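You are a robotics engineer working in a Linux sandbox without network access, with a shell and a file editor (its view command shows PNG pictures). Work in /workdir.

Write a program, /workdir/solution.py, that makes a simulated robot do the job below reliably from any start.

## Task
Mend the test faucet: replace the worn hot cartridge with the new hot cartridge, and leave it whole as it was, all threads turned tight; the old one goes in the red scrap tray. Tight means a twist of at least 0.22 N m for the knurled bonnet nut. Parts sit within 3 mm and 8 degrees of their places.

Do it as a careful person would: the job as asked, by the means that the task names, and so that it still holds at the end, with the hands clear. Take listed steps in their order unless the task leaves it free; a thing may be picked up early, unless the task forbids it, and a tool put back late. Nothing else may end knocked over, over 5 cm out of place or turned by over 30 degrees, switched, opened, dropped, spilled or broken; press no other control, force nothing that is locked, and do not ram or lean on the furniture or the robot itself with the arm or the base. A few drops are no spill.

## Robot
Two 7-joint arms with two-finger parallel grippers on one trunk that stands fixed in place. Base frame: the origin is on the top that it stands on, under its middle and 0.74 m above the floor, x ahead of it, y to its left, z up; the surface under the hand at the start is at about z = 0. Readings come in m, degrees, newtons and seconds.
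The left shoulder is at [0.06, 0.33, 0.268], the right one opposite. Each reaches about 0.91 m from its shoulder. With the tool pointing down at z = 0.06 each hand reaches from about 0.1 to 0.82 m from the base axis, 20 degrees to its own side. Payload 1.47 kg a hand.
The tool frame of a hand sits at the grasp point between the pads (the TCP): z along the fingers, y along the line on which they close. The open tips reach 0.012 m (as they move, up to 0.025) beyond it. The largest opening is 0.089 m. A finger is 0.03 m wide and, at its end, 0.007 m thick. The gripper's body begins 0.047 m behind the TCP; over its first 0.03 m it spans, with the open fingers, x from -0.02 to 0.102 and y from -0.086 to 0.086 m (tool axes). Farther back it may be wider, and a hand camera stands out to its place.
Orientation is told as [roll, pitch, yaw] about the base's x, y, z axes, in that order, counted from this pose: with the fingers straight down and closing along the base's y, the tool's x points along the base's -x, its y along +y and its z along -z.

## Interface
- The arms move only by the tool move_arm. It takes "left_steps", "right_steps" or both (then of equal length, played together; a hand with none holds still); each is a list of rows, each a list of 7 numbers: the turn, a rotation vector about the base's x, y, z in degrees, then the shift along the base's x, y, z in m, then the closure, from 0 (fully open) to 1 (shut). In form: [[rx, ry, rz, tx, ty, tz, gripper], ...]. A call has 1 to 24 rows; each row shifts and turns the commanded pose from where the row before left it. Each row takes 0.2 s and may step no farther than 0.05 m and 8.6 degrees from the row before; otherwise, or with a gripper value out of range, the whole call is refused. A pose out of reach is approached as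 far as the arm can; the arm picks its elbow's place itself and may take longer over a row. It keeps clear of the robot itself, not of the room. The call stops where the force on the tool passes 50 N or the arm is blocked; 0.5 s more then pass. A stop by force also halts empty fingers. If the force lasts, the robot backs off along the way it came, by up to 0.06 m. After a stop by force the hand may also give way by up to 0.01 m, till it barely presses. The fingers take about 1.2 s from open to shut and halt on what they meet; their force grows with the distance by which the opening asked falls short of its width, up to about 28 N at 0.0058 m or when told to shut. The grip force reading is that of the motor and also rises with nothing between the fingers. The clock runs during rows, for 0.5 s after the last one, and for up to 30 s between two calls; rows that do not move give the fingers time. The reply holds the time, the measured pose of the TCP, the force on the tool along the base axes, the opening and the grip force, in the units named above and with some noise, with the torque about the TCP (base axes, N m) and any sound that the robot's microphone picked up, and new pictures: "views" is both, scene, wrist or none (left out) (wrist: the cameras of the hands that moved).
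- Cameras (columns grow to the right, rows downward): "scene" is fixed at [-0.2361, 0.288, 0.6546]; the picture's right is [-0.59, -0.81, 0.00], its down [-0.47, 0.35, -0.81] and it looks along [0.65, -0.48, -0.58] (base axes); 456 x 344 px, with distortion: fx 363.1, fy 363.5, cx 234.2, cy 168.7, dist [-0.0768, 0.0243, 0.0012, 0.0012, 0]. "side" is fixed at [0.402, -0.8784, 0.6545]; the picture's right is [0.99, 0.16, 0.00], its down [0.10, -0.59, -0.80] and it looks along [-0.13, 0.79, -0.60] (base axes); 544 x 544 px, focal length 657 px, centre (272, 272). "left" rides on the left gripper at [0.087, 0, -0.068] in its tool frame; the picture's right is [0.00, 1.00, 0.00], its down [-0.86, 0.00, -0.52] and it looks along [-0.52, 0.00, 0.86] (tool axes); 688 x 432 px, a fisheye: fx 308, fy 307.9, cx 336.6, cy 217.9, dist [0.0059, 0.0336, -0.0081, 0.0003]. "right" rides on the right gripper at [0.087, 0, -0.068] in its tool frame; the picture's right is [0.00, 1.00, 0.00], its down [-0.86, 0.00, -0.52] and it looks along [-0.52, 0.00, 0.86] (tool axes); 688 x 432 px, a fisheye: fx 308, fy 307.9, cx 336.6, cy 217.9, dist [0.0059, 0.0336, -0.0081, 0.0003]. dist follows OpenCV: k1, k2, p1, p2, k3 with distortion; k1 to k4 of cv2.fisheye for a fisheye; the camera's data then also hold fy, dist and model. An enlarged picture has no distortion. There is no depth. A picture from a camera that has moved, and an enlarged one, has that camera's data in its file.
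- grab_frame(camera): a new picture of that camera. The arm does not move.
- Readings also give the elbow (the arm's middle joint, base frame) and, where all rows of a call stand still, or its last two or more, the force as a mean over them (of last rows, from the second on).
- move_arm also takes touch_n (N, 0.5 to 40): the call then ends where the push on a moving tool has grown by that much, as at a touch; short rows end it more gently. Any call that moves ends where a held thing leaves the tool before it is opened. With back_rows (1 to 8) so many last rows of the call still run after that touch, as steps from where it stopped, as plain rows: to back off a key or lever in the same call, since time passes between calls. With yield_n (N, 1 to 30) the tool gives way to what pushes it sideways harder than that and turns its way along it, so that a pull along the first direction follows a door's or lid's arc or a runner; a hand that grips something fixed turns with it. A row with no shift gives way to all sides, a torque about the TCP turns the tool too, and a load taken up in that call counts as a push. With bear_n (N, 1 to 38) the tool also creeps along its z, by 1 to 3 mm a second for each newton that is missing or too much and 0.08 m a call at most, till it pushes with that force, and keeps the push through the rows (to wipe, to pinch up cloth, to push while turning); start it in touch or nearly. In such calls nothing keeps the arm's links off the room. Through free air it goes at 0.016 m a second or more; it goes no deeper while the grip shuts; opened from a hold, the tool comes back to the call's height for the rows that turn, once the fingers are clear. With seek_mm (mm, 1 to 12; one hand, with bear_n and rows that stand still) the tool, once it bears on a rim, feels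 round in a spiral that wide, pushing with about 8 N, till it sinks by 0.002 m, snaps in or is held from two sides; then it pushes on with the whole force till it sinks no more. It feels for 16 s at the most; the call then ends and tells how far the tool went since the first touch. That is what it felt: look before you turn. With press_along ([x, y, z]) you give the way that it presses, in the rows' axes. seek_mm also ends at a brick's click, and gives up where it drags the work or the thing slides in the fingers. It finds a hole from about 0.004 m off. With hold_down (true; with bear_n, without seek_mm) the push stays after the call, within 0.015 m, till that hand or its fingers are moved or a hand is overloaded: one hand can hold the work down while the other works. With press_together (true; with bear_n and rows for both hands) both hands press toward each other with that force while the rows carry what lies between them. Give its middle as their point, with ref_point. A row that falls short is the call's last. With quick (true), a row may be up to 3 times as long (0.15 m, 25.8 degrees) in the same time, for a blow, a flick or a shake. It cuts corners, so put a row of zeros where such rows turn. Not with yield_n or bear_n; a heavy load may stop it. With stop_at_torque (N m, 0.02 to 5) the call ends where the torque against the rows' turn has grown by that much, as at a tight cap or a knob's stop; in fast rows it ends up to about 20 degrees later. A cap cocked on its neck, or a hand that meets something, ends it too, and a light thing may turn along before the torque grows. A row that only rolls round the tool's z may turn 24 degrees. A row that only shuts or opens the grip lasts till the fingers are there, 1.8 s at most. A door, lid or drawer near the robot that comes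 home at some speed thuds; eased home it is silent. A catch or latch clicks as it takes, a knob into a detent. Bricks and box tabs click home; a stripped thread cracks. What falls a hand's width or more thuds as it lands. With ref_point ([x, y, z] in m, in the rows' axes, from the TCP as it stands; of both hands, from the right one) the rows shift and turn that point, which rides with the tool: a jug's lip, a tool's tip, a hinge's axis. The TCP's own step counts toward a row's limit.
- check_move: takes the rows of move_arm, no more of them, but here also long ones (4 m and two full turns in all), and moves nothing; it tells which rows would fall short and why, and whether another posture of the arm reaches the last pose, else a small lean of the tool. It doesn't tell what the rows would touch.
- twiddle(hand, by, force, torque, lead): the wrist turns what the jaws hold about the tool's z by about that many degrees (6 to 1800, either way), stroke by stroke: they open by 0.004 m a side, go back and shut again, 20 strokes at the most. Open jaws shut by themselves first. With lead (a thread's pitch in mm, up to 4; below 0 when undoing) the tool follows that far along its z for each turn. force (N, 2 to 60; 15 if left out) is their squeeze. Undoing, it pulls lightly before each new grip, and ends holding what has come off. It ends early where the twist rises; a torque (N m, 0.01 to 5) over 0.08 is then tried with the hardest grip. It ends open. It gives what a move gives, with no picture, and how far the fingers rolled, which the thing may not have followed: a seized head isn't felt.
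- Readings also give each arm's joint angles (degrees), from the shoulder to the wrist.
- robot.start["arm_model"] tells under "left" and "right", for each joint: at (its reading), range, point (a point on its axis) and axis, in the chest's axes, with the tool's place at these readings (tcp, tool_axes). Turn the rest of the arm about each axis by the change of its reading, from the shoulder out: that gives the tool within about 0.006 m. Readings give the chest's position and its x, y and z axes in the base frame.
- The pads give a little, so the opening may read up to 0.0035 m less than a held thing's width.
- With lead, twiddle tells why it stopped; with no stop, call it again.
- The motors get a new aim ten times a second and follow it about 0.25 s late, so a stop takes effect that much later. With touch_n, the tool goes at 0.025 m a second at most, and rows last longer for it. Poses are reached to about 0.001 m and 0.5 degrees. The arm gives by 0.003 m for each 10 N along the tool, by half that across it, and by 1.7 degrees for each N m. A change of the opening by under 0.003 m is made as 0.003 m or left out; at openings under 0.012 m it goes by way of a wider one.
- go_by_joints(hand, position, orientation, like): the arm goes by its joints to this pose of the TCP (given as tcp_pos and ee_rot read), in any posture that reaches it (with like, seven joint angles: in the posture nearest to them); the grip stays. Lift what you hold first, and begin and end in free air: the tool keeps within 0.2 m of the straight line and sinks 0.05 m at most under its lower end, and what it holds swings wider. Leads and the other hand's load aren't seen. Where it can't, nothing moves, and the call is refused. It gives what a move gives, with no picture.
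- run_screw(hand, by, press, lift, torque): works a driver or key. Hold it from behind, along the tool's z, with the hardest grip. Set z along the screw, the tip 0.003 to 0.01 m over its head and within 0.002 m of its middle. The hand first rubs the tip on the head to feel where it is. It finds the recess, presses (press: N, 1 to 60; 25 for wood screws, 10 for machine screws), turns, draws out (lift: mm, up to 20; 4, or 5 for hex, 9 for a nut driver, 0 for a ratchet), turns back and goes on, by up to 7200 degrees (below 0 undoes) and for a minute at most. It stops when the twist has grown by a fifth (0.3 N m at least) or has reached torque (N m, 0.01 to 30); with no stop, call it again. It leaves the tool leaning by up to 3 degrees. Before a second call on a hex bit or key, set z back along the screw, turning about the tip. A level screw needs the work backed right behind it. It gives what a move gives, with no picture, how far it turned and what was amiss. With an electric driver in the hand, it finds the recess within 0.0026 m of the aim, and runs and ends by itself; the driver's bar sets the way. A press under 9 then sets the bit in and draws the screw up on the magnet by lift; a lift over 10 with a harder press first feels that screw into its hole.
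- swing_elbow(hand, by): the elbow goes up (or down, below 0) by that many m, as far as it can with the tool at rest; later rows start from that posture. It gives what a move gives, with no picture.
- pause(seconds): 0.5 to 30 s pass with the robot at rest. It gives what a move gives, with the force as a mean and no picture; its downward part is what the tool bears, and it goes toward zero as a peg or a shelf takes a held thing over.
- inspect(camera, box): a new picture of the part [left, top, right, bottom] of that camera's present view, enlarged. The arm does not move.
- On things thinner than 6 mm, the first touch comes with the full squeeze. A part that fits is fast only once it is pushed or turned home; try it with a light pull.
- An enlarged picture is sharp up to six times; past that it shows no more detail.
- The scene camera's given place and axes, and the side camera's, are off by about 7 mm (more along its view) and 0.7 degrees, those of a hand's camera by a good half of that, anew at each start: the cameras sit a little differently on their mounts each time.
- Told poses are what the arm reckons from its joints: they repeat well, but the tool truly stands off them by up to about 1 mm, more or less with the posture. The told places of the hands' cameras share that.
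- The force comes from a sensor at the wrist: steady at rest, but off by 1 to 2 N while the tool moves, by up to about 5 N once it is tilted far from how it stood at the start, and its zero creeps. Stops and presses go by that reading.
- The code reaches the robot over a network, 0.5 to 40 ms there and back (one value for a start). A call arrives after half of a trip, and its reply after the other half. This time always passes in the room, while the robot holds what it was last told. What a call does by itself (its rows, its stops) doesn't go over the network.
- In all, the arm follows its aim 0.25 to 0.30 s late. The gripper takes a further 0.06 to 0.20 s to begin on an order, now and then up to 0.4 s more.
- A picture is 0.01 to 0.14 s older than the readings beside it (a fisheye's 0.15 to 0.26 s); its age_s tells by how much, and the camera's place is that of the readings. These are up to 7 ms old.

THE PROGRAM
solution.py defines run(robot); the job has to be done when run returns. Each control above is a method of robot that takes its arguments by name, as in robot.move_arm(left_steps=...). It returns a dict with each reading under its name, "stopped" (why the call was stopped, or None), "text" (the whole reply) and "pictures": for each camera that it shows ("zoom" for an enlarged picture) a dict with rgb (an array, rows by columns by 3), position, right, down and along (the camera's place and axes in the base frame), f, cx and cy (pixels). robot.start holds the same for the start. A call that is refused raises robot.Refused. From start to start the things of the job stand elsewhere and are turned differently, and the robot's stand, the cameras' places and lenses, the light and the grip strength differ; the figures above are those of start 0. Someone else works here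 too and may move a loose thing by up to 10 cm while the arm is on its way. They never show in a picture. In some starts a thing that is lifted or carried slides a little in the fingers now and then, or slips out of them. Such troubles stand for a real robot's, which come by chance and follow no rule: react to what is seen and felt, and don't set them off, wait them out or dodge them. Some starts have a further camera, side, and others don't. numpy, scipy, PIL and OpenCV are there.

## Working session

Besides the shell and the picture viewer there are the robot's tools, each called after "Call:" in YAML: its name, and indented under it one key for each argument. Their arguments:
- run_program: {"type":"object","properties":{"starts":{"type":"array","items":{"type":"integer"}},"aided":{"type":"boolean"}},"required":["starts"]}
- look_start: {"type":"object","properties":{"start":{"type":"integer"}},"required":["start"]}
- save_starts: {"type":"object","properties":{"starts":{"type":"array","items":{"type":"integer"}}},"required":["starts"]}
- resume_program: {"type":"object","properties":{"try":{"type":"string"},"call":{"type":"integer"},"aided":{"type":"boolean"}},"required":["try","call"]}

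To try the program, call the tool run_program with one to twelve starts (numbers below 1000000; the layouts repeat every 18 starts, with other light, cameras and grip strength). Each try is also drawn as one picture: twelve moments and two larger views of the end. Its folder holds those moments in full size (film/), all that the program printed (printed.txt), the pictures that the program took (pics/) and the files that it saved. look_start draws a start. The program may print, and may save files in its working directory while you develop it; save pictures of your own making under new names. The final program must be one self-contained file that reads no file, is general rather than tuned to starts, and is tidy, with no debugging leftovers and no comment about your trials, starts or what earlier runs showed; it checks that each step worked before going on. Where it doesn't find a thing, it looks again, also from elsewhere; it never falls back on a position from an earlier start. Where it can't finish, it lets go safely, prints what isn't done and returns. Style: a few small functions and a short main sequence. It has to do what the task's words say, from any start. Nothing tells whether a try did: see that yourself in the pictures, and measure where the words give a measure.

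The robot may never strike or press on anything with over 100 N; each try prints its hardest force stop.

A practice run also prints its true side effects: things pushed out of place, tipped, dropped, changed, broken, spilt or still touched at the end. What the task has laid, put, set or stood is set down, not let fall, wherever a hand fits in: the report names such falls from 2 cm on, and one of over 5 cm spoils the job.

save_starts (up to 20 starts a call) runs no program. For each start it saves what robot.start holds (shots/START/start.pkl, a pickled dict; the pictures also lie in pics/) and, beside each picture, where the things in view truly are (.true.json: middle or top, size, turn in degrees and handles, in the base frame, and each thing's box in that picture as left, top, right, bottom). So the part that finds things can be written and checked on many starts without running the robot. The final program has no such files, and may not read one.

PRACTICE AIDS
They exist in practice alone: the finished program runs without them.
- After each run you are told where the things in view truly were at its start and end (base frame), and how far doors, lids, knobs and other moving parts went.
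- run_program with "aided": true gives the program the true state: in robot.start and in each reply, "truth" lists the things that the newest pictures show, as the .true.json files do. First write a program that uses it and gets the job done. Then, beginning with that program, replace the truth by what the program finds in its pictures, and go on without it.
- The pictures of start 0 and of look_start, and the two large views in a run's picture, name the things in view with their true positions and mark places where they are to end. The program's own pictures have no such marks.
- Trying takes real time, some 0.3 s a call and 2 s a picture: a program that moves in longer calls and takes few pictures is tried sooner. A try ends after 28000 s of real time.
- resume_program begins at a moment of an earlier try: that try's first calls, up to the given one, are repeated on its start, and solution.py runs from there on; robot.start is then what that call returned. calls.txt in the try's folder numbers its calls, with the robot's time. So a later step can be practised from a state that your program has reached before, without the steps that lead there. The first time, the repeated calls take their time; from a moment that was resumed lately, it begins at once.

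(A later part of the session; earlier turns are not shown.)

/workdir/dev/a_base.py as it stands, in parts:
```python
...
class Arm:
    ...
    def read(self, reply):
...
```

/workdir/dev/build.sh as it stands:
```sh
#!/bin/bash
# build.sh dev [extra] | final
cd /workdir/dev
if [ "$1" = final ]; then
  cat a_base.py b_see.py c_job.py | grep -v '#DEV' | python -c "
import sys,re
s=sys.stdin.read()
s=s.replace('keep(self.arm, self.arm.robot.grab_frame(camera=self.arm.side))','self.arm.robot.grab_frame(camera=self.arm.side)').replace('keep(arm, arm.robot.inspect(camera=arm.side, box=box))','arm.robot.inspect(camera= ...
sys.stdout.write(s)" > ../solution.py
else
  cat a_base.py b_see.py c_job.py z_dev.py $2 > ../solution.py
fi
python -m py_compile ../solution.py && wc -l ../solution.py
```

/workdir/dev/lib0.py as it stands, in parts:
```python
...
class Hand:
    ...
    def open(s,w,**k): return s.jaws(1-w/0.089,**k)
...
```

```bash
cd /workdir/dev; cat > t41.py <<'EOF'
import sys,re,glob,numpy as np
np.set_printoptions(precision=3,suppress=True,linewidth=200)
def nums(s): return np.array([float(x) for x in re.findall(r'-?\d+\.?\d*(?:e-?\d+)?',s)])
for f in sorted(glob.glob('/workdir/runs/0*/log.txt')):
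    L=open(f).read().split('\n'); step=''; o=None
    for i,l in enumerate(L):
        if l.startswith('room '): x=nums(l); o,yaw=x[:2],np.radians(x[3])
        if l.startswith('STEP'): step=l[5:]
        if 'left the tool' in l and l.startswith(('  l t','  r t')) and o is not None:
            p=nums(l.split('[')[1].split(']')[0]); d=p[:2]-o; uv=np.array([d@[np.cos(yaw),np.sin(yaw)],d@[-np.sin(yaw),np.cos(yaw)]])
            nxt=next((m for m in L[i:] if m.startswith('FIT') and 'axis' in m and nums(m)[0]>0.22 and not L[L.index(m)+1].startswith('GAUGE')),'')
            print(f.split('/')[-2],step,'| hand',uv,p[2],'|',re.sub(' +',' ',nxt.split('mark')[0].split('score')[-1]))
EOF
python t41.py; grep -l "left the tool" ../runs/0*/printed.txt | wc -l; ls -d ../runs/0*/ | wc -l
```

```text
018_start12 take off the trim sleeve | hand [0.317 0.07 ] 0.1527 |  0.49 [284.2 109.8 24.2] axis [ 0.57 0.82 -0.01] 
018_start4 take off the bonnet nut | hand [ 0.329 -0.179] 0.1787 |  0.60 [ 320.7 -162. 8.5] axis [0. 0. 1.] 
018_start5 fit the new cartridge | hand [-0.237 -0.014] 0.1021 |  0.55 [-201.3 -82.9 10.9] axis [-0.56 -0.83 0.03] 
018_start8 take off the bonnet nut | hand [0.431 0.061] 0.1226 |  0.66 [432.8 63.5 8.5] axis [0. 0. 1.] 
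019_start4 scrap the worn cartridge | hand [ 0.099 -0.015] 0.2396 |  0.51 [37.1 26.6 40.1] axis [-0.96 0.27 -0. ] 
019_start5 take off the trim sleeve | hand [-0.06 -0.12] 0.1127 |  0.51 [ -56.2 -118. 17.5] axis [0. 0. 1.] 
020_start1 take off the bonnet nut | hand [ 0.    -0.001] 0.1253 |  0.53 [-0.2 0.3 55.9] axis [0. 0. 1.] 
020_start1 fit the knob | hand [ 0.404 -0.217] 0.1144 |  0.60 [ 384.8 -206.1 23.1] axis [ 0.12 -0.99 -0. ] 
020_start7 take off the bonnet nut | hand [-0.252  0.004] 0.0698 |  0.66 [-238.4 7.3 8.5] axis [0. 0. 1.] 
020_start7 scrap the worn cartridge | hand [ 0.369 -0.295] 0.0511 |  0.49 [ 363. -268.4 10.1] axis [-0.97 -0.23 0. ] 
020_start7 scrap the worn cartridge | hand [ 0.373 -0.311] 0.1095 |  0.46 [ 381.4 -223.8 10.6] axis [ 0.82 -0.57 -0.02] 
020_start7 fit the new cartridge | hand [-0.152  0.088] 0.0835 |  0.50 [-245.3 94.5 10.3] axis [-0.07 -1. -0.01] 
020_start7 fit the trim sleeve | hand [-0.228 -0.032] 0.1047 |  0.50 [-225.7 -29.9 17.5] axis [0. 0. 1.] 
021_start56 fit the knob | hand [-0.163 -0.022] 0.1154 | 
024_start113 fit the new cartridge | hand [-0.084 -0.134] 0.1721 |  0.40 [ -37.3 -169.1 28. ] axis [0. 0. 1.] 
024_start118 fit the bonnet nut | hand [ 0.143 -0.079] 0.2404 | 
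025_start80 take off the trim sleeve | hand [0.359 0.067] 0.156 |  0.31 [386. 67.9 23.9] axis [ 0.4 -0.92 0.01] 
025_start81 fit the new cartridge | hand [-0.198 -0.204] 0.1636 |  0.47 [-251.8 -204.1 11.8] axis [ 0.76 0.65 -0.02] 
029_start130 take off the knob | hand [ 0.01  -0.119] 0.1417 |  0.56 [ 69.9 -108.6 15.5] axis [0. 0. 1.] 
029_start130 fit the new cartridge | hand [-0.166  0.172] 0.0403 |  0.43 [-178.2 188.4 12.5] axis [-0.05 -1. -0.01] 
029_start130 fit the new cartridge | hand [ 0.414 -0.183] 0.083 |  0.33 [ 390.4 -177.6 10.6] axis [ 0.37 -0.93 -0.05] 
029_start130 fit the new cartridge | hand [-0.117  0.049] 0.1115 |  0.42 [-116.6 49.3 28. ] axis [0. 0. 1.] 
20
152
```

View /workdir/runs/029_start131/film.png

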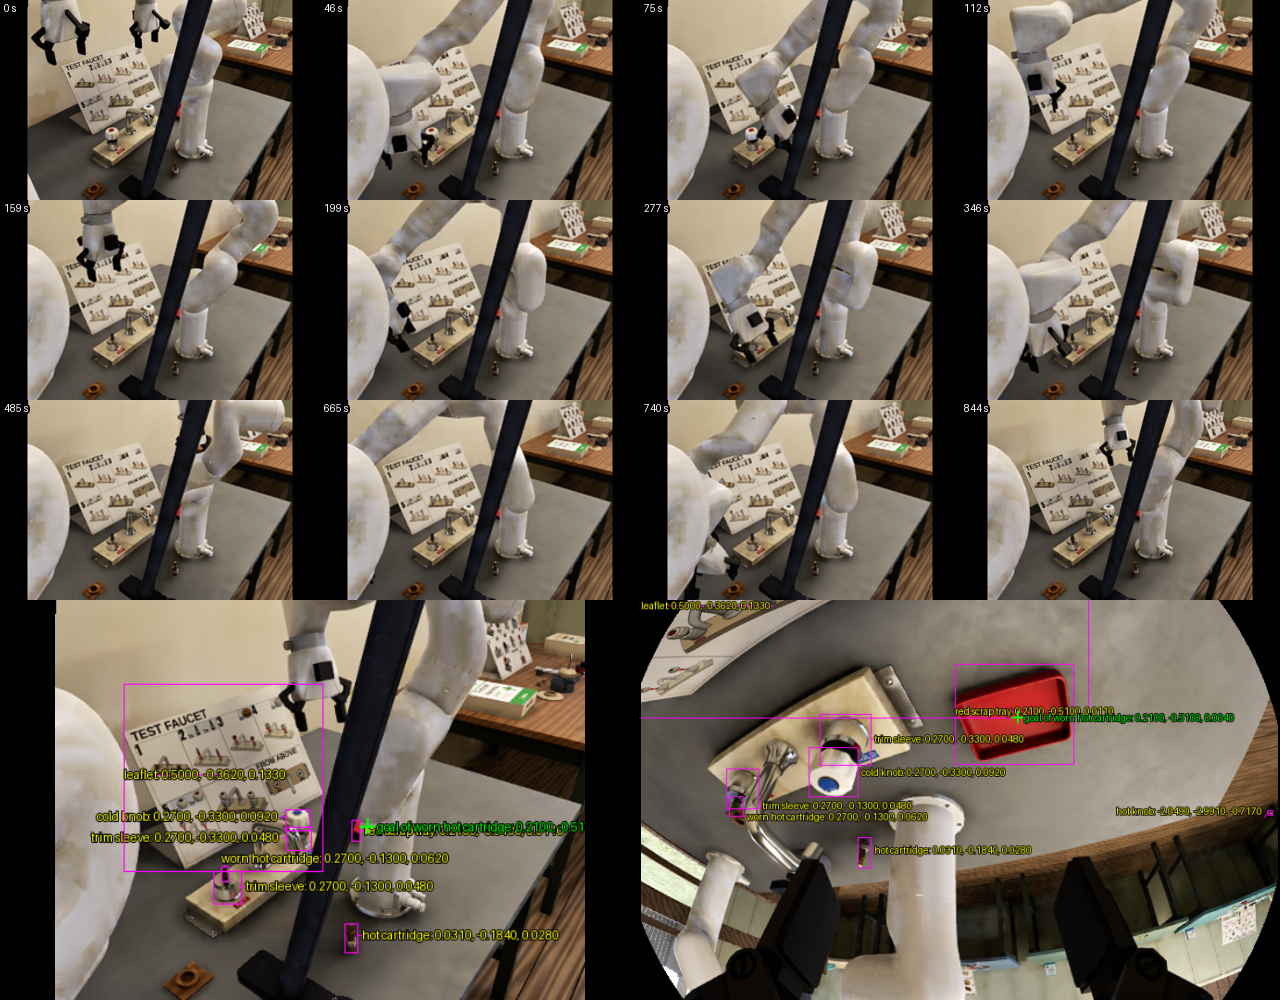

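```bash
cd /workdir/dev; ./build.sh final; grep -nE "\bsay\(|\bkeep\(|WHY|[^.]log\(|DEV|truth|open\(|import time|_start|trial" ../solution.py; awk 'length>120' ../solution.py | wc -l; python - <<'EOF'
import ast,re
s=open('/workdir/solution.py').read(); t=ast.parse(s)
names=[n.name for n in ast.walk(t) if isinstance(n,(ast.FunctionDef,ast.ClassDef))]+[x.id for n in t.body if isinstance(n,ast.Assign) for g in n.targets for x in ast.walk(g) if isinstance(x,ast.Name)]
print('unused:',[n for n in set(names) if len(re.findall(r'\b'+n+r'\b',s))<2])
print('longest:',sorted(((n.end_lineno-n.lineno+1,n.name) for n in ast.walk(t) if isinstance(n,ast.FunctionDef)),reverse=True)[:6])
EOF
tail -28 ../solution.py; md5sum ../solution.py
```

```text
1299 ../solution.py
0
unused: []
longest: [(30, 'put_on'), (25, 'calibrate'), (20, 'set_down'), (20, 'reach_for'), (19, 'follows'), (18, 'tighten')]
        with contextlib.suppress(Trouble, self.arm.robot.Refused):
            if self.held:
                self.park(self.held)
        with contextlib.suppress(Trouble, self.arm.robot.Refused):
            if self.held:
                self.arm.rise(-self.arm.aim[2], 0.005, touch_n=3)
                self.let_go(self.held)
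            self.arm.rise(max(0.01, 0.25 - self.arm.aim[2]))


def run(robot):
    try:
        fitter = Fitter(robot)
        fitter.scout.find(fitter.new)
    except (Trouble, robot.Refused) as trouble:
        return print(f"Nothing is done: {trouble}.")
    covers = [fitter.knob, fitter.sleeve, fitter.nut]
    steps = [(f"take off the {part.name}", part, fitter.park, fitter.parked) for part in covers]
    steps += [("scrap the worn cartridge", fitter.worn, fitter.scrap, fitter.scrapped)]
    steps += [(f"fit the {part.name}", part, fitter.put_on, fitter.seated) for part in [fitter.new, *covers[::-1]]]
    try:
        while steps:
            fitter.bring(*steps[0][1:])
            steps.pop(0)
        print("The faucet is mended.")
    except (Trouble, robot.Refused) as trouble:
        print(f"Stopped, as {trouble}. Not done: {', '.join(step[0] for step in steps)}.")
    fitter.withdraw()
424037dc13733e2002429b0bd6aed41a  ../solution.py
```

Call:
run_program:
  starts: [300,301,302,303,304,305,306,307,308,309,310,311]
  aided: false

```text
start 300: the program ran to its end; ended at 540 s after 346 calls; force stops 0; side effects: none; picture: runs/030_start300/film.png
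truly, at the start (base frame, m): hot cartridge middle [0.271, -0.248, 0.028], turned 152.0 degrees; trim sleeve middle [0.212, -0.042, 0.048], turned -45.0 degrees; trim sleeve middle [0.354, -0.184, 0.048], turned -45.0 degrees; hot knob middle [0.212, -0.042, 0.092], turned -45.0 degrees; cold knob middle [0.354, -0.184, 0.092], turned -45.0 degrees; red scrap tray top [0.439, -0.353, 0.004], turned -45.0 degrees; leaflet middle [0.54, -0.024, 0.133], turned -48.0 degrees; red scrap tray middle [0.439, -0.353, 0.011], turned -45.0 degrees
truly, at the end (base frame, m): hot cartridge middle [0.212, -0.042, 0.062], turned -45.0 degrees; trim sleeve middle [0.211, -0.043, 0.048], turned -45.0 degrees; trim sleeve middle [0.354, -0.184, 0.048], turned -45.0 degrees; hot knob middle [0.212, -0.042, 0.092], turned -45.0 degrees; cold knob middle [0.354, -0.184, 0.092], turned -45.0 degrees; worn hot cartridge middle [0.439, -0.352, 0.032], turned -90.0 degrees; red scrap tray top [0.439, -0.353, 0.004], turned -45.0 degrees; leaflet middle [0.54, -0.024, 0.133], turned -48.0 degrees
The faucet is mended.

start 301: the program ran to its end; ended at 461 s after 314 calls; force stops 0; side effects: none; picture: runs/030_start301/film.png
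truly, at the start (base frame, m): hot cartridge middle [0.177, -0.101, 0.028], turned 37.0 degrees; trim sleeve middle [0.283, -0.042, 0.048], turned -45.0 degrees; trim sleeve middle [0.424, -0.184, 0.048], turned -45.0 degrees; hot knob middle [0.283, -0.042, 0.092], turned -45.0 degrees; cold knob middle [0.424, -0.184, 0.092], turned -45.0 degrees; red scrap tray top [0.509, -0.353, 0.004], turned -45.0 degrees; leaflet middle [0.583, -0.051, 0.133], turned -55.0 degrees; red scrap tray middle [0.509, -0.353, 0.011], turned -45.0 degrees
truly, at the end (base frame, m): hot cartridge middle [0.283, -0.043, 0.062], turned 135.0 degrees; trim sleeve middle [0.282, -0.042, 0.048], turned -45.0 degrees; trim sleeve middle [0.424, -0.184, 0.048], turned -45.0 degrees; hot knob middle [0.283, -0.042, 0.092], turned -45.0 degrees; cold knob middle [0.424, -0.184, 0.092], turned -45.0 degrees; worn hot cartridge middle [0.51, -0.353, 0.032], turned -104.0 degrees; red scrap tray top [0.509, -0.353, 0.004], turned -45.0 degrees; leaflet middle [0.583, -0.051, 0.133], turned -55.0 degrees; faucet grease tin middle [0.184, 0.495, 0.02], turned -45.0 degrees
The faucet is mended.

start 302: the program ran to its end; ended at 453 s after 320 calls; force stops 0; side effects: none; picture: runs/030_start302/film.png
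truly, at the start (base frame, m): hot cartridge middle [0.109, 0.105, 0.028], turned -9.0 degrees; trim sleeve middle [0.283, -0.042, 0.048], turned -45.0 degrees; trim sleeve middle [0.424, -0.184, 0.048], turned -45.0 degrees; hot knob middle [0.283, -0.042, 0.092], turned -45.0 degrees; cold knob middle [0.424, -0.184, 0.092], turned -45.0 degrees; red scrap tray top [0.509, -0.353, 0.004], turned -45.0 degrees; leaflet middle [0.469, 0.048, 0.133], turned -32.0 degrees; red scrap tray middle [0.509, -0.353, 0.011], turned -45.0 degrees
truly, at the end (base frame, m): hot cartridge middle [0.283, -0.042, 0.062], turned -45.0 degrees; trim sleeve middle [0.282, -0.042, 0.048], turned -45.0 degrees; trim sleeve middle [0.424, -0.184, 0.048], turned -45.0 degrees; hot knob middle [0.283, -0.042, 0.092], turned -45.0 degrees; cold knob middle [0.424, -0.184, 0.092], turned -45.0 degrees; worn hot cartridge middle [0.509, -0.351, 0.032], turned -90.0 degrees; red scrap tray top [0.509, -0.353, 0.004], turned -45.0 degrees; leaflet middle [0.469, 0.048, 0.133], turned -32.0 degrees; faucet grease tin middle [0.184, 0.495, 0.02], turned -45.0 degrees
The faucet is mended.

start 303: the program ran to its end; ended at 831 s after 562 calls; force stops 2, the hardest at 70 N; side effects: none; picture: runs/030_start303/film.png
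truly, at the start (base frame, m): hot cartridge middle [0.17, 0.039, 0.028], turned -58.0 degrees; trim sleeve middle [0.283, -0.042, 0.048], turned -45.0 degrees; trim sleeve middle [0.424, -0.184, 0.048], turned -45.0 degrees; hot knob middle [0.283, -0.042, 0.092], turned -45.0 degrees; cold knob middle [0.424, -0.184, 0.092], turned -45.0 degrees; red scrap tray top [0.28, -0.215, 0.004], turned -180.0 degrees; leaflet middle [0.477, 0.064, 0.133], turned -48.0 degrees
truly, at the end (base frame, m): hot cartridge middle [0.283, -0.042, 0.062], turned -45.0 degrees; trim sleeve middle [0.283, -0.041, 0.048], turned -49.0 degrees; trim sleeve middle [0.424, -0.184, 0.048], turned -45.0 degrees; hot knob middle [0.283, -0.042, 0.092], turned -45.0 degrees; cold knob middle [0.424, -0.184, 0.092], turned -45.0 degrees; worn hot cartridge middle [0.277, -0.222, 0.032], turned -61.0 degrees; red scrap tray top [0.28, -0.215, 0.004], turned -180.0 degrees; leaflet middle [0.477, 0.064, 0.133], turned -48.0 degrees; red scrap tray middle [0.28, -0.215, 0.011], turned -180.0 degrees; faucet grease tin middle [0.184, 0.495, 0.02], turned -45.0 degrees
With the trim sleeve: it did not come down where it should.
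With the bonnet nut: stopped in row 2 (right hand): the force on the tool passed its limit at 50 N (the readings are from after the stop); the commanded pose is now the measured one.
With the bonnet nut: stopped in row 3 (right hand): the force on the tool passed its limit at 70 N (the readings are from after the stop); the commanded pose is now the measured one.
With the new cartridge: stopped in row 16 (right hand): the held thing left the tool; the commanded pose is now the measured one.
The faucet is mended.

start 304: the program ran to its end; ended at 514 s after 357 calls; force stops 0; side effects: none; picture: runs/030_start304/film.png
truly, at the start (base frame, m): hot cartridge middle [0.288, 0.195, 0.028], turned -102.0 degrees; trim sleeve middle [0.453, 0.212, 0.048], turned -135.0 degrees; trim sleeve middle [0.311, 0.071, 0.048], turned -135.0 degrees; hot knob middle [0.453, 0.212, 0.092], turned -135.0 degrees; cold knob middle [0.311, 0.071, 0.092], turned -135.0 degrees; red scrap tray top [0.141, -0.014, 0.004], turned -135.0 degrees; leaflet middle [0.624, 0.024, 0.133], turned -139.0 degrees
truly, at the end (base frame, m): hot cartridge middle [0.452, 0.212, 0.062], turned 46.0 degrees; trim sleeve middle [0.453, 0.213, 0.048], turned -135.0 degrees; trim sleeve middle [0.311, 0.071, 0.048], turned -135.0 degrees; hot knob middle [0.453, 0.212, 0.092], turned -135.0 degrees; cold knob middle [0.311, 0.071, 0.092], turned -135.0 degrees; worn hot cartridge middle [0.142, -0.015, 0.032], turned -150.0 degrees; red scrap tray top [0.141, -0.014, 0.004], turned -135.0 degrees; leaflet middle [0.624, 0.024, 0.133], turned -139.0 degrees
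The faucet is mended.

start 305: the program ran to its end; ended at 792 s after 561 calls; force stops 0; side effects: none; picture: runs/030_start305/film.png
truly, at the start (base frame, m): hot cartridge middle [0.567, 0.265, 0.028], turned -26.0 degrees; trim sleeve middle [0.453, 0.212, 0.048], turned -135.0 degrees; trim sleeve middle [0.311, 0.071, 0.048], turned -135.0 degrees; hot knob middle [0.453, 0.212, 0.092], turned -135.0 degrees; cold knob middle [0.311, 0.071, 0.092], turned -135.0 degrees; red scrap tray top [0.141, -0.014, 0.004], turned -135.0 degrees; leaflet middle [0.598, 0.035, 0.133], turned -139.0 degrees
truly, at the end (base frame, m): hot cartridge middle [0.452, 0.212, 0.062], turned 45.0 degrees; trim sleeve middle [0.453, 0.212, 0.048], turned -135.0 degrees; trim sleeve middle [0.311, 0.071, 0.048], turned -135.0 degrees; knurled bonnet nut middle [0.453, 0.212, 0.051], turned 134.0 degrees; hot knob middle [0.453, 0.212, 0.092], turned -135.0 degrees; cold knob middle [0.311, 0.071, 0.092], turned -135.0 degrees; worn hot cartridge middle [0.141, -0.014, 0.032], turned -150.0 degrees; red scrap tray top [0.141, -0.014, 0.004], turned -135.0 degrees; leaflet middle [0.598, 0.035, 0.133], turned -139.0 degrees
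With the new cartridge: stopped in row 4 (left hand): the held thing left the tool; the commanded pose is now the measured one.
With the bonnet nut: stopped in row 9 (left hand): the held thing left the tool; the commanded pose is now the measured one.
The faucet is mended.

start 306: the program ran to its end; ended at 452 s after 310 calls; force stops 0; side effects: none; picture: runs/030_start306/film.png
truly, at the start (base frame, m): hot cartridge middle [0.15, 0.081, 0.028], turned 33.0 degrees; trim sleeve middle [0.283, -0.042, 0.048], turned -45.0 degrees; trim sleeve middle [0.424, -0.184, 0.048], turned -45.0 degrees; hot knob middle [0.283, -0.042, 0.092], turned -45.0 degrees; cold knob middle [0.424, -0.184, 0.092], turned -45.0 degrees; red scrap tray top [0.509, -0.353, 0.004], turned -45.0 degrees; leaflet middle [0.53, 0.108, 0.133], turned -51.0 degrees; red scrap tray middle [0.509, -0.353, 0.011], turned -45.0 degrees
truly, at the end (base frame, m): hot cartridge middle [0.283, -0.042, 0.062], turned 135.0 degrees; trim sleeve middle [0.282, -0.042, 0.048], turned -45.0 degrees; trim sleeve middle [0.424, -0.184, 0.048], turned -45.0 degrees; hot knob middle [0.283, -0.042, 0.092], turned -46.0 degrees; cold knob middle [0.424, -0.184, 0.092], turned -45.0 degrees; worn hot cartridge middle [0.509, -0.354, 0.032], turned -90.0 degrees; red scrap tray top [0.509, -0.353, 0.004], turned -45.0 degrees; leaflet middle [0.53, 0.108, 0.133], turned -51.0 degrees; faucet grease tin middle [0.184, 0.495, 0.02], turned -45.0 degrees
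The faucet is mended.

start 307: the program ran to its end; ended at 501 s after 317 calls; force stops 0; side effects: none; picture: runs/030_start307/film.png
truly, at the start (base frame, m): hot cartridge middle [0.257, 0.077, 0.028], turned 86.0 degrees; trim sleeve middle [0.212, -0.042, 0.048], turned -45.0 degrees; cold cartridge middle [0.354, -0.184, 0.062], turned -45.0 degrees; trim sleeve middle [0.354, -0.184, 0.048], turned -45.0 degrees; hot knob middle [0.212, -0.042, 0.092], turned -45.0 degrees; cold knob middle [0.354, -0.184, 0.092], turned -45.0 degrees; worn hot cartridge middle [0.212, -0.042, 0.062], turned -45.0 degrees; red scrap tray top [0.439, -0.353, 0.004], turned -45.0 degrees; leaflet middle [0.526, 0.006, 0.133], turned -42.0 degrees; red scrap tray middle [0.439, -0.353, 0.011], turned -45.0 degrees
truly, at the end (base frame, m): hot cartridge middle [0.213, -0.043, 0.062], turned 135.0 degrees; trim sleeve middle [0.212, -0.041, 0.048], turned -45.0 degrees; cold cartridge middle [0.354, -0.184, 0.062], turned -45.0 degrees; trim sleeve middle [0.354, -0.184, 0.048], turned -45.0 degrees; hot knob middle [0.212, -0.042, 0.092], turned -45.0 degrees; cold knob middle [0.354, -0.184, 0.092], turned -45.0 degrees; worn hot cartridge middle [0.439, -0.352, 0.032], turned -89.0 degrees; red scrap tray top [0.439, -0.353, 0.004], turned -45.0 degrees; leaflet middle [0.526, 0.006, 0.133], turned -42.0 degrees
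The faucet is mended.

start 308: the program ran to its end; ended at 456 s after 316 calls; force stops 0; side effects: none; picture: runs/030_start308/film.png
truly, at the start (base frame, m): hot cartridge middle [0.564, 0.25, 0.028], turned 35.0 degrees; trim sleeve middle [0.453, 0.212, 0.048], turned -135.0 degrees; trim sleeve middle [0.311, 0.071, 0.048], turned -135.0 degrees; hot knob middle [0.453, 0.212, 0.092], turned -135.0 degrees; cold knob middle [0.311, 0.071, 0.092], turned -135.0 degrees; red scrap tray top [0.141, -0.014, 0.004], turned -135.0 degrees; leaflet middle [0.561, 0.006, 0.133], turned -131.0 degrees
truly, at the end (base frame, m): hot cartridge middle [0.452, 0.212, 0.062], turned 45.0 degrees; trim sleeve middle [0.453, 0.213, 0.048], turned -135.0 degrees; trim sleeve middle [0.311, 0.071, 0.048], turned -135.0 degrees; hot knob middle [0.452, 0.212, 0.092], turned -135.0 degrees; cold knob middle [0.311, 0.071, 0.092], turned -135.0 degrees; worn hot cartridge middle [0.141, -0.014, 0.032], turned -150.0 degrees; red scrap tray top [0.141, -0.014, 0.004], turned -135.0 degrees; leaflet middle [0.561, 0.006, 0.133], turned -131.0 degrees
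The faucet is mended.

start 309: the program ran to its end; ended at 462 s after 311 calls; force stops 0; side effects: none; picture: runs/030_start309/film.png
truly, at the start (base frame, m): hot cartridge middle [0.244, 0.082, 0.028], turned 55.0 degrees; trim sleeve middle [0.283, -0.042, 0.048], turned -45.0 degrees; trim sleeve middle [0.424, -0.184, 0.048], turned -45.0 degrees; hot knob middle [0.283, -0.042, 0.092], turned -45.0 degrees; cold knob middle [0.424, -0.184, 0.092], turned -45.0 degrees; red scrap tray top [0.509, -0.353, 0.004], turned -45.0 degrees; leaflet middle [0.5, 0.022, 0.133], turned -44.0 degrees; red scrap tray middle [0.509, -0.353, 0.011], turned -45.0 degrees
truly, at the end (base frame, m): hot cartridge middle [0.284, -0.042, 0.062], turned 135.0 degrees; trim sleeve middle [0.282, -0.042, 0.048], turned -45.0 degrees; trim sleeve middle [0.424, -0.184, 0.048], turned -45.0 degrees; hot knob middle [0.283, -0.042, 0.092], turned -47.0 degrees; cold knob middle [0.424, -0.184, 0.092], turned -45.0 degrees; worn hot cartridge middle [0.508, -0.353, 0.032], turned -90.0 degrees; red scrap tray top [0.509, -0.353, 0.004], turned -45.0 degrees; leaflet middle [0.5, 0.022, 0.133], turned -44.0 degrees
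The faucet is mended.

start 310: the program ran to its end; ended at 621 s after 409 calls; force stops 0; side effects: none; picture: runs/030_start310/film.png
truly, at the start (base frame, m): hot cartridge middle [0.158, -0.249, 0.028], turned -60.0 degrees; trim sleeve middle [0.212, 0.028, 0.048], turned -45.0 degrees; trim sleeve middle [0.354, -0.113, 0.048], turned -45.0 degrees; hot knob middle [0.212, 0.028, 0.092], turned -45.0 degrees; cold knob middle [0.354, -0.113, 0.092], turned -45.0 degrees; red scrap tray top [0.439, -0.283, 0.004], turned -45.0 degrees; leaflet middle [0.516, -0.023, 0.133], turned -43.0 degrees; red scrap tray middle [0.439, -0.283, 0.011], turned -45.0 degrees
truly, at the end (base frame, m): hot cartridge middle [0.213, 0.029, 0.062], turned 135.0 degrees; trim sleeve middle [0.213, 0.029, 0.048], turned -45.0 degrees; trim sleeve middle [0.354, -0.113, 0.048], turned -45.0 degrees; hot knob middle [0.212, 0.028, 0.092], turned -45.0 degrees; cold knob middle [0.354, -0.113, 0.092], turned -45.0 degrees; worn hot cartridge middle [0.439, -0.281, 0.032], turned -59.0 degrees; red scrap tray top [0.439, -0.283, 0.004], turned -45.0 degrees; leaflet middle [0.516, -0.023, 0.133], turned -43.0 degrees
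The faucet is mended.

start 311: the program ran to its end; ended at 569 s after 385 calls; force stops 0; side effects: none; picture: runs/030_start311/film.png
truly, at the start (base frame, m): hot cartridge middle [0.031, -0.184, 0.028], turned 68.0 degrees; trim sleeve middle [0.27, -0.13, 0.048], turned -90.0 degrees; trim sleeve middle [0.27, -0.33, 0.048], turned -90.0 degrees; hot knob middle [0.27, -0.13, 0.092], turned -90.0 degrees; cold knob middle [0.27, -0.33, 0.092], turned -90.0 degrees; red scrap tray top [0.21, -0.51, 0.004], turned -90.0 degrees; leaflet middle [0.5, -0.362, 0.133], turned -94.0 degrees; red scrap tray middle [0.21, -0.51, 0.011], turned -90.0 degrees
truly, at the end (base frame, m): hot cartridge middle [0.27, -0.13, 0.062], turned 91.0 degrees; trim sleeve middle [0.271, -0.129, 0.048], turned -90.0 degrees; trim sleeve middle [0.27, -0.33, 0.048], turned -90.0 degrees; hot knob middle [0.27, -0.13, 0.092], turned -90.0 degrees; cold knob middle [0.27, -0.33, 0.092], turned -90.0 degrees; worn hot cartridge middle [0.213, -0.51, 0.032], turned -150.0 degrees; red scrap tray top [0.21, -0.51, 0.004], turned -90.0 degrees; leaflet middle [0.5, -0.362, 0.133], turned -94.0 degrees
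With the bonnet nut: the fingers did not close on it.
The faucet is mended.
```

```bash
cd /workdir; md5sum solution.py; wc -l solution.py; ls runs/030_start303; cat runs/030_start303/printed.txt; grep -n -i "stop" runs/030_start303/calls.txt | head -40
```

```text
424037dc13733e2002429b0bd6aed41a  solution.py
1299 solution.py
calls.txt
film
film.png
pics
printed.txt
solution.py
With the trim sleeve: it did not come down where it should.
With the bonnet nut: stopped in row 2 (right hand): the force on the tool passed its limit at 50 N (the readings are from after the stop); the commanded pose is now the measured one.
With the bonnet nut: stopped in row 3 (right hand): the force on the tool passed its limit at 70 N (the readings are from after the stop); the commanded pose is now the measured one.
With the new cartridge: stopped in row 16 (right hand): the held thing left the tool; the commanded pose is now the measured one.
The faucet is mended.
```

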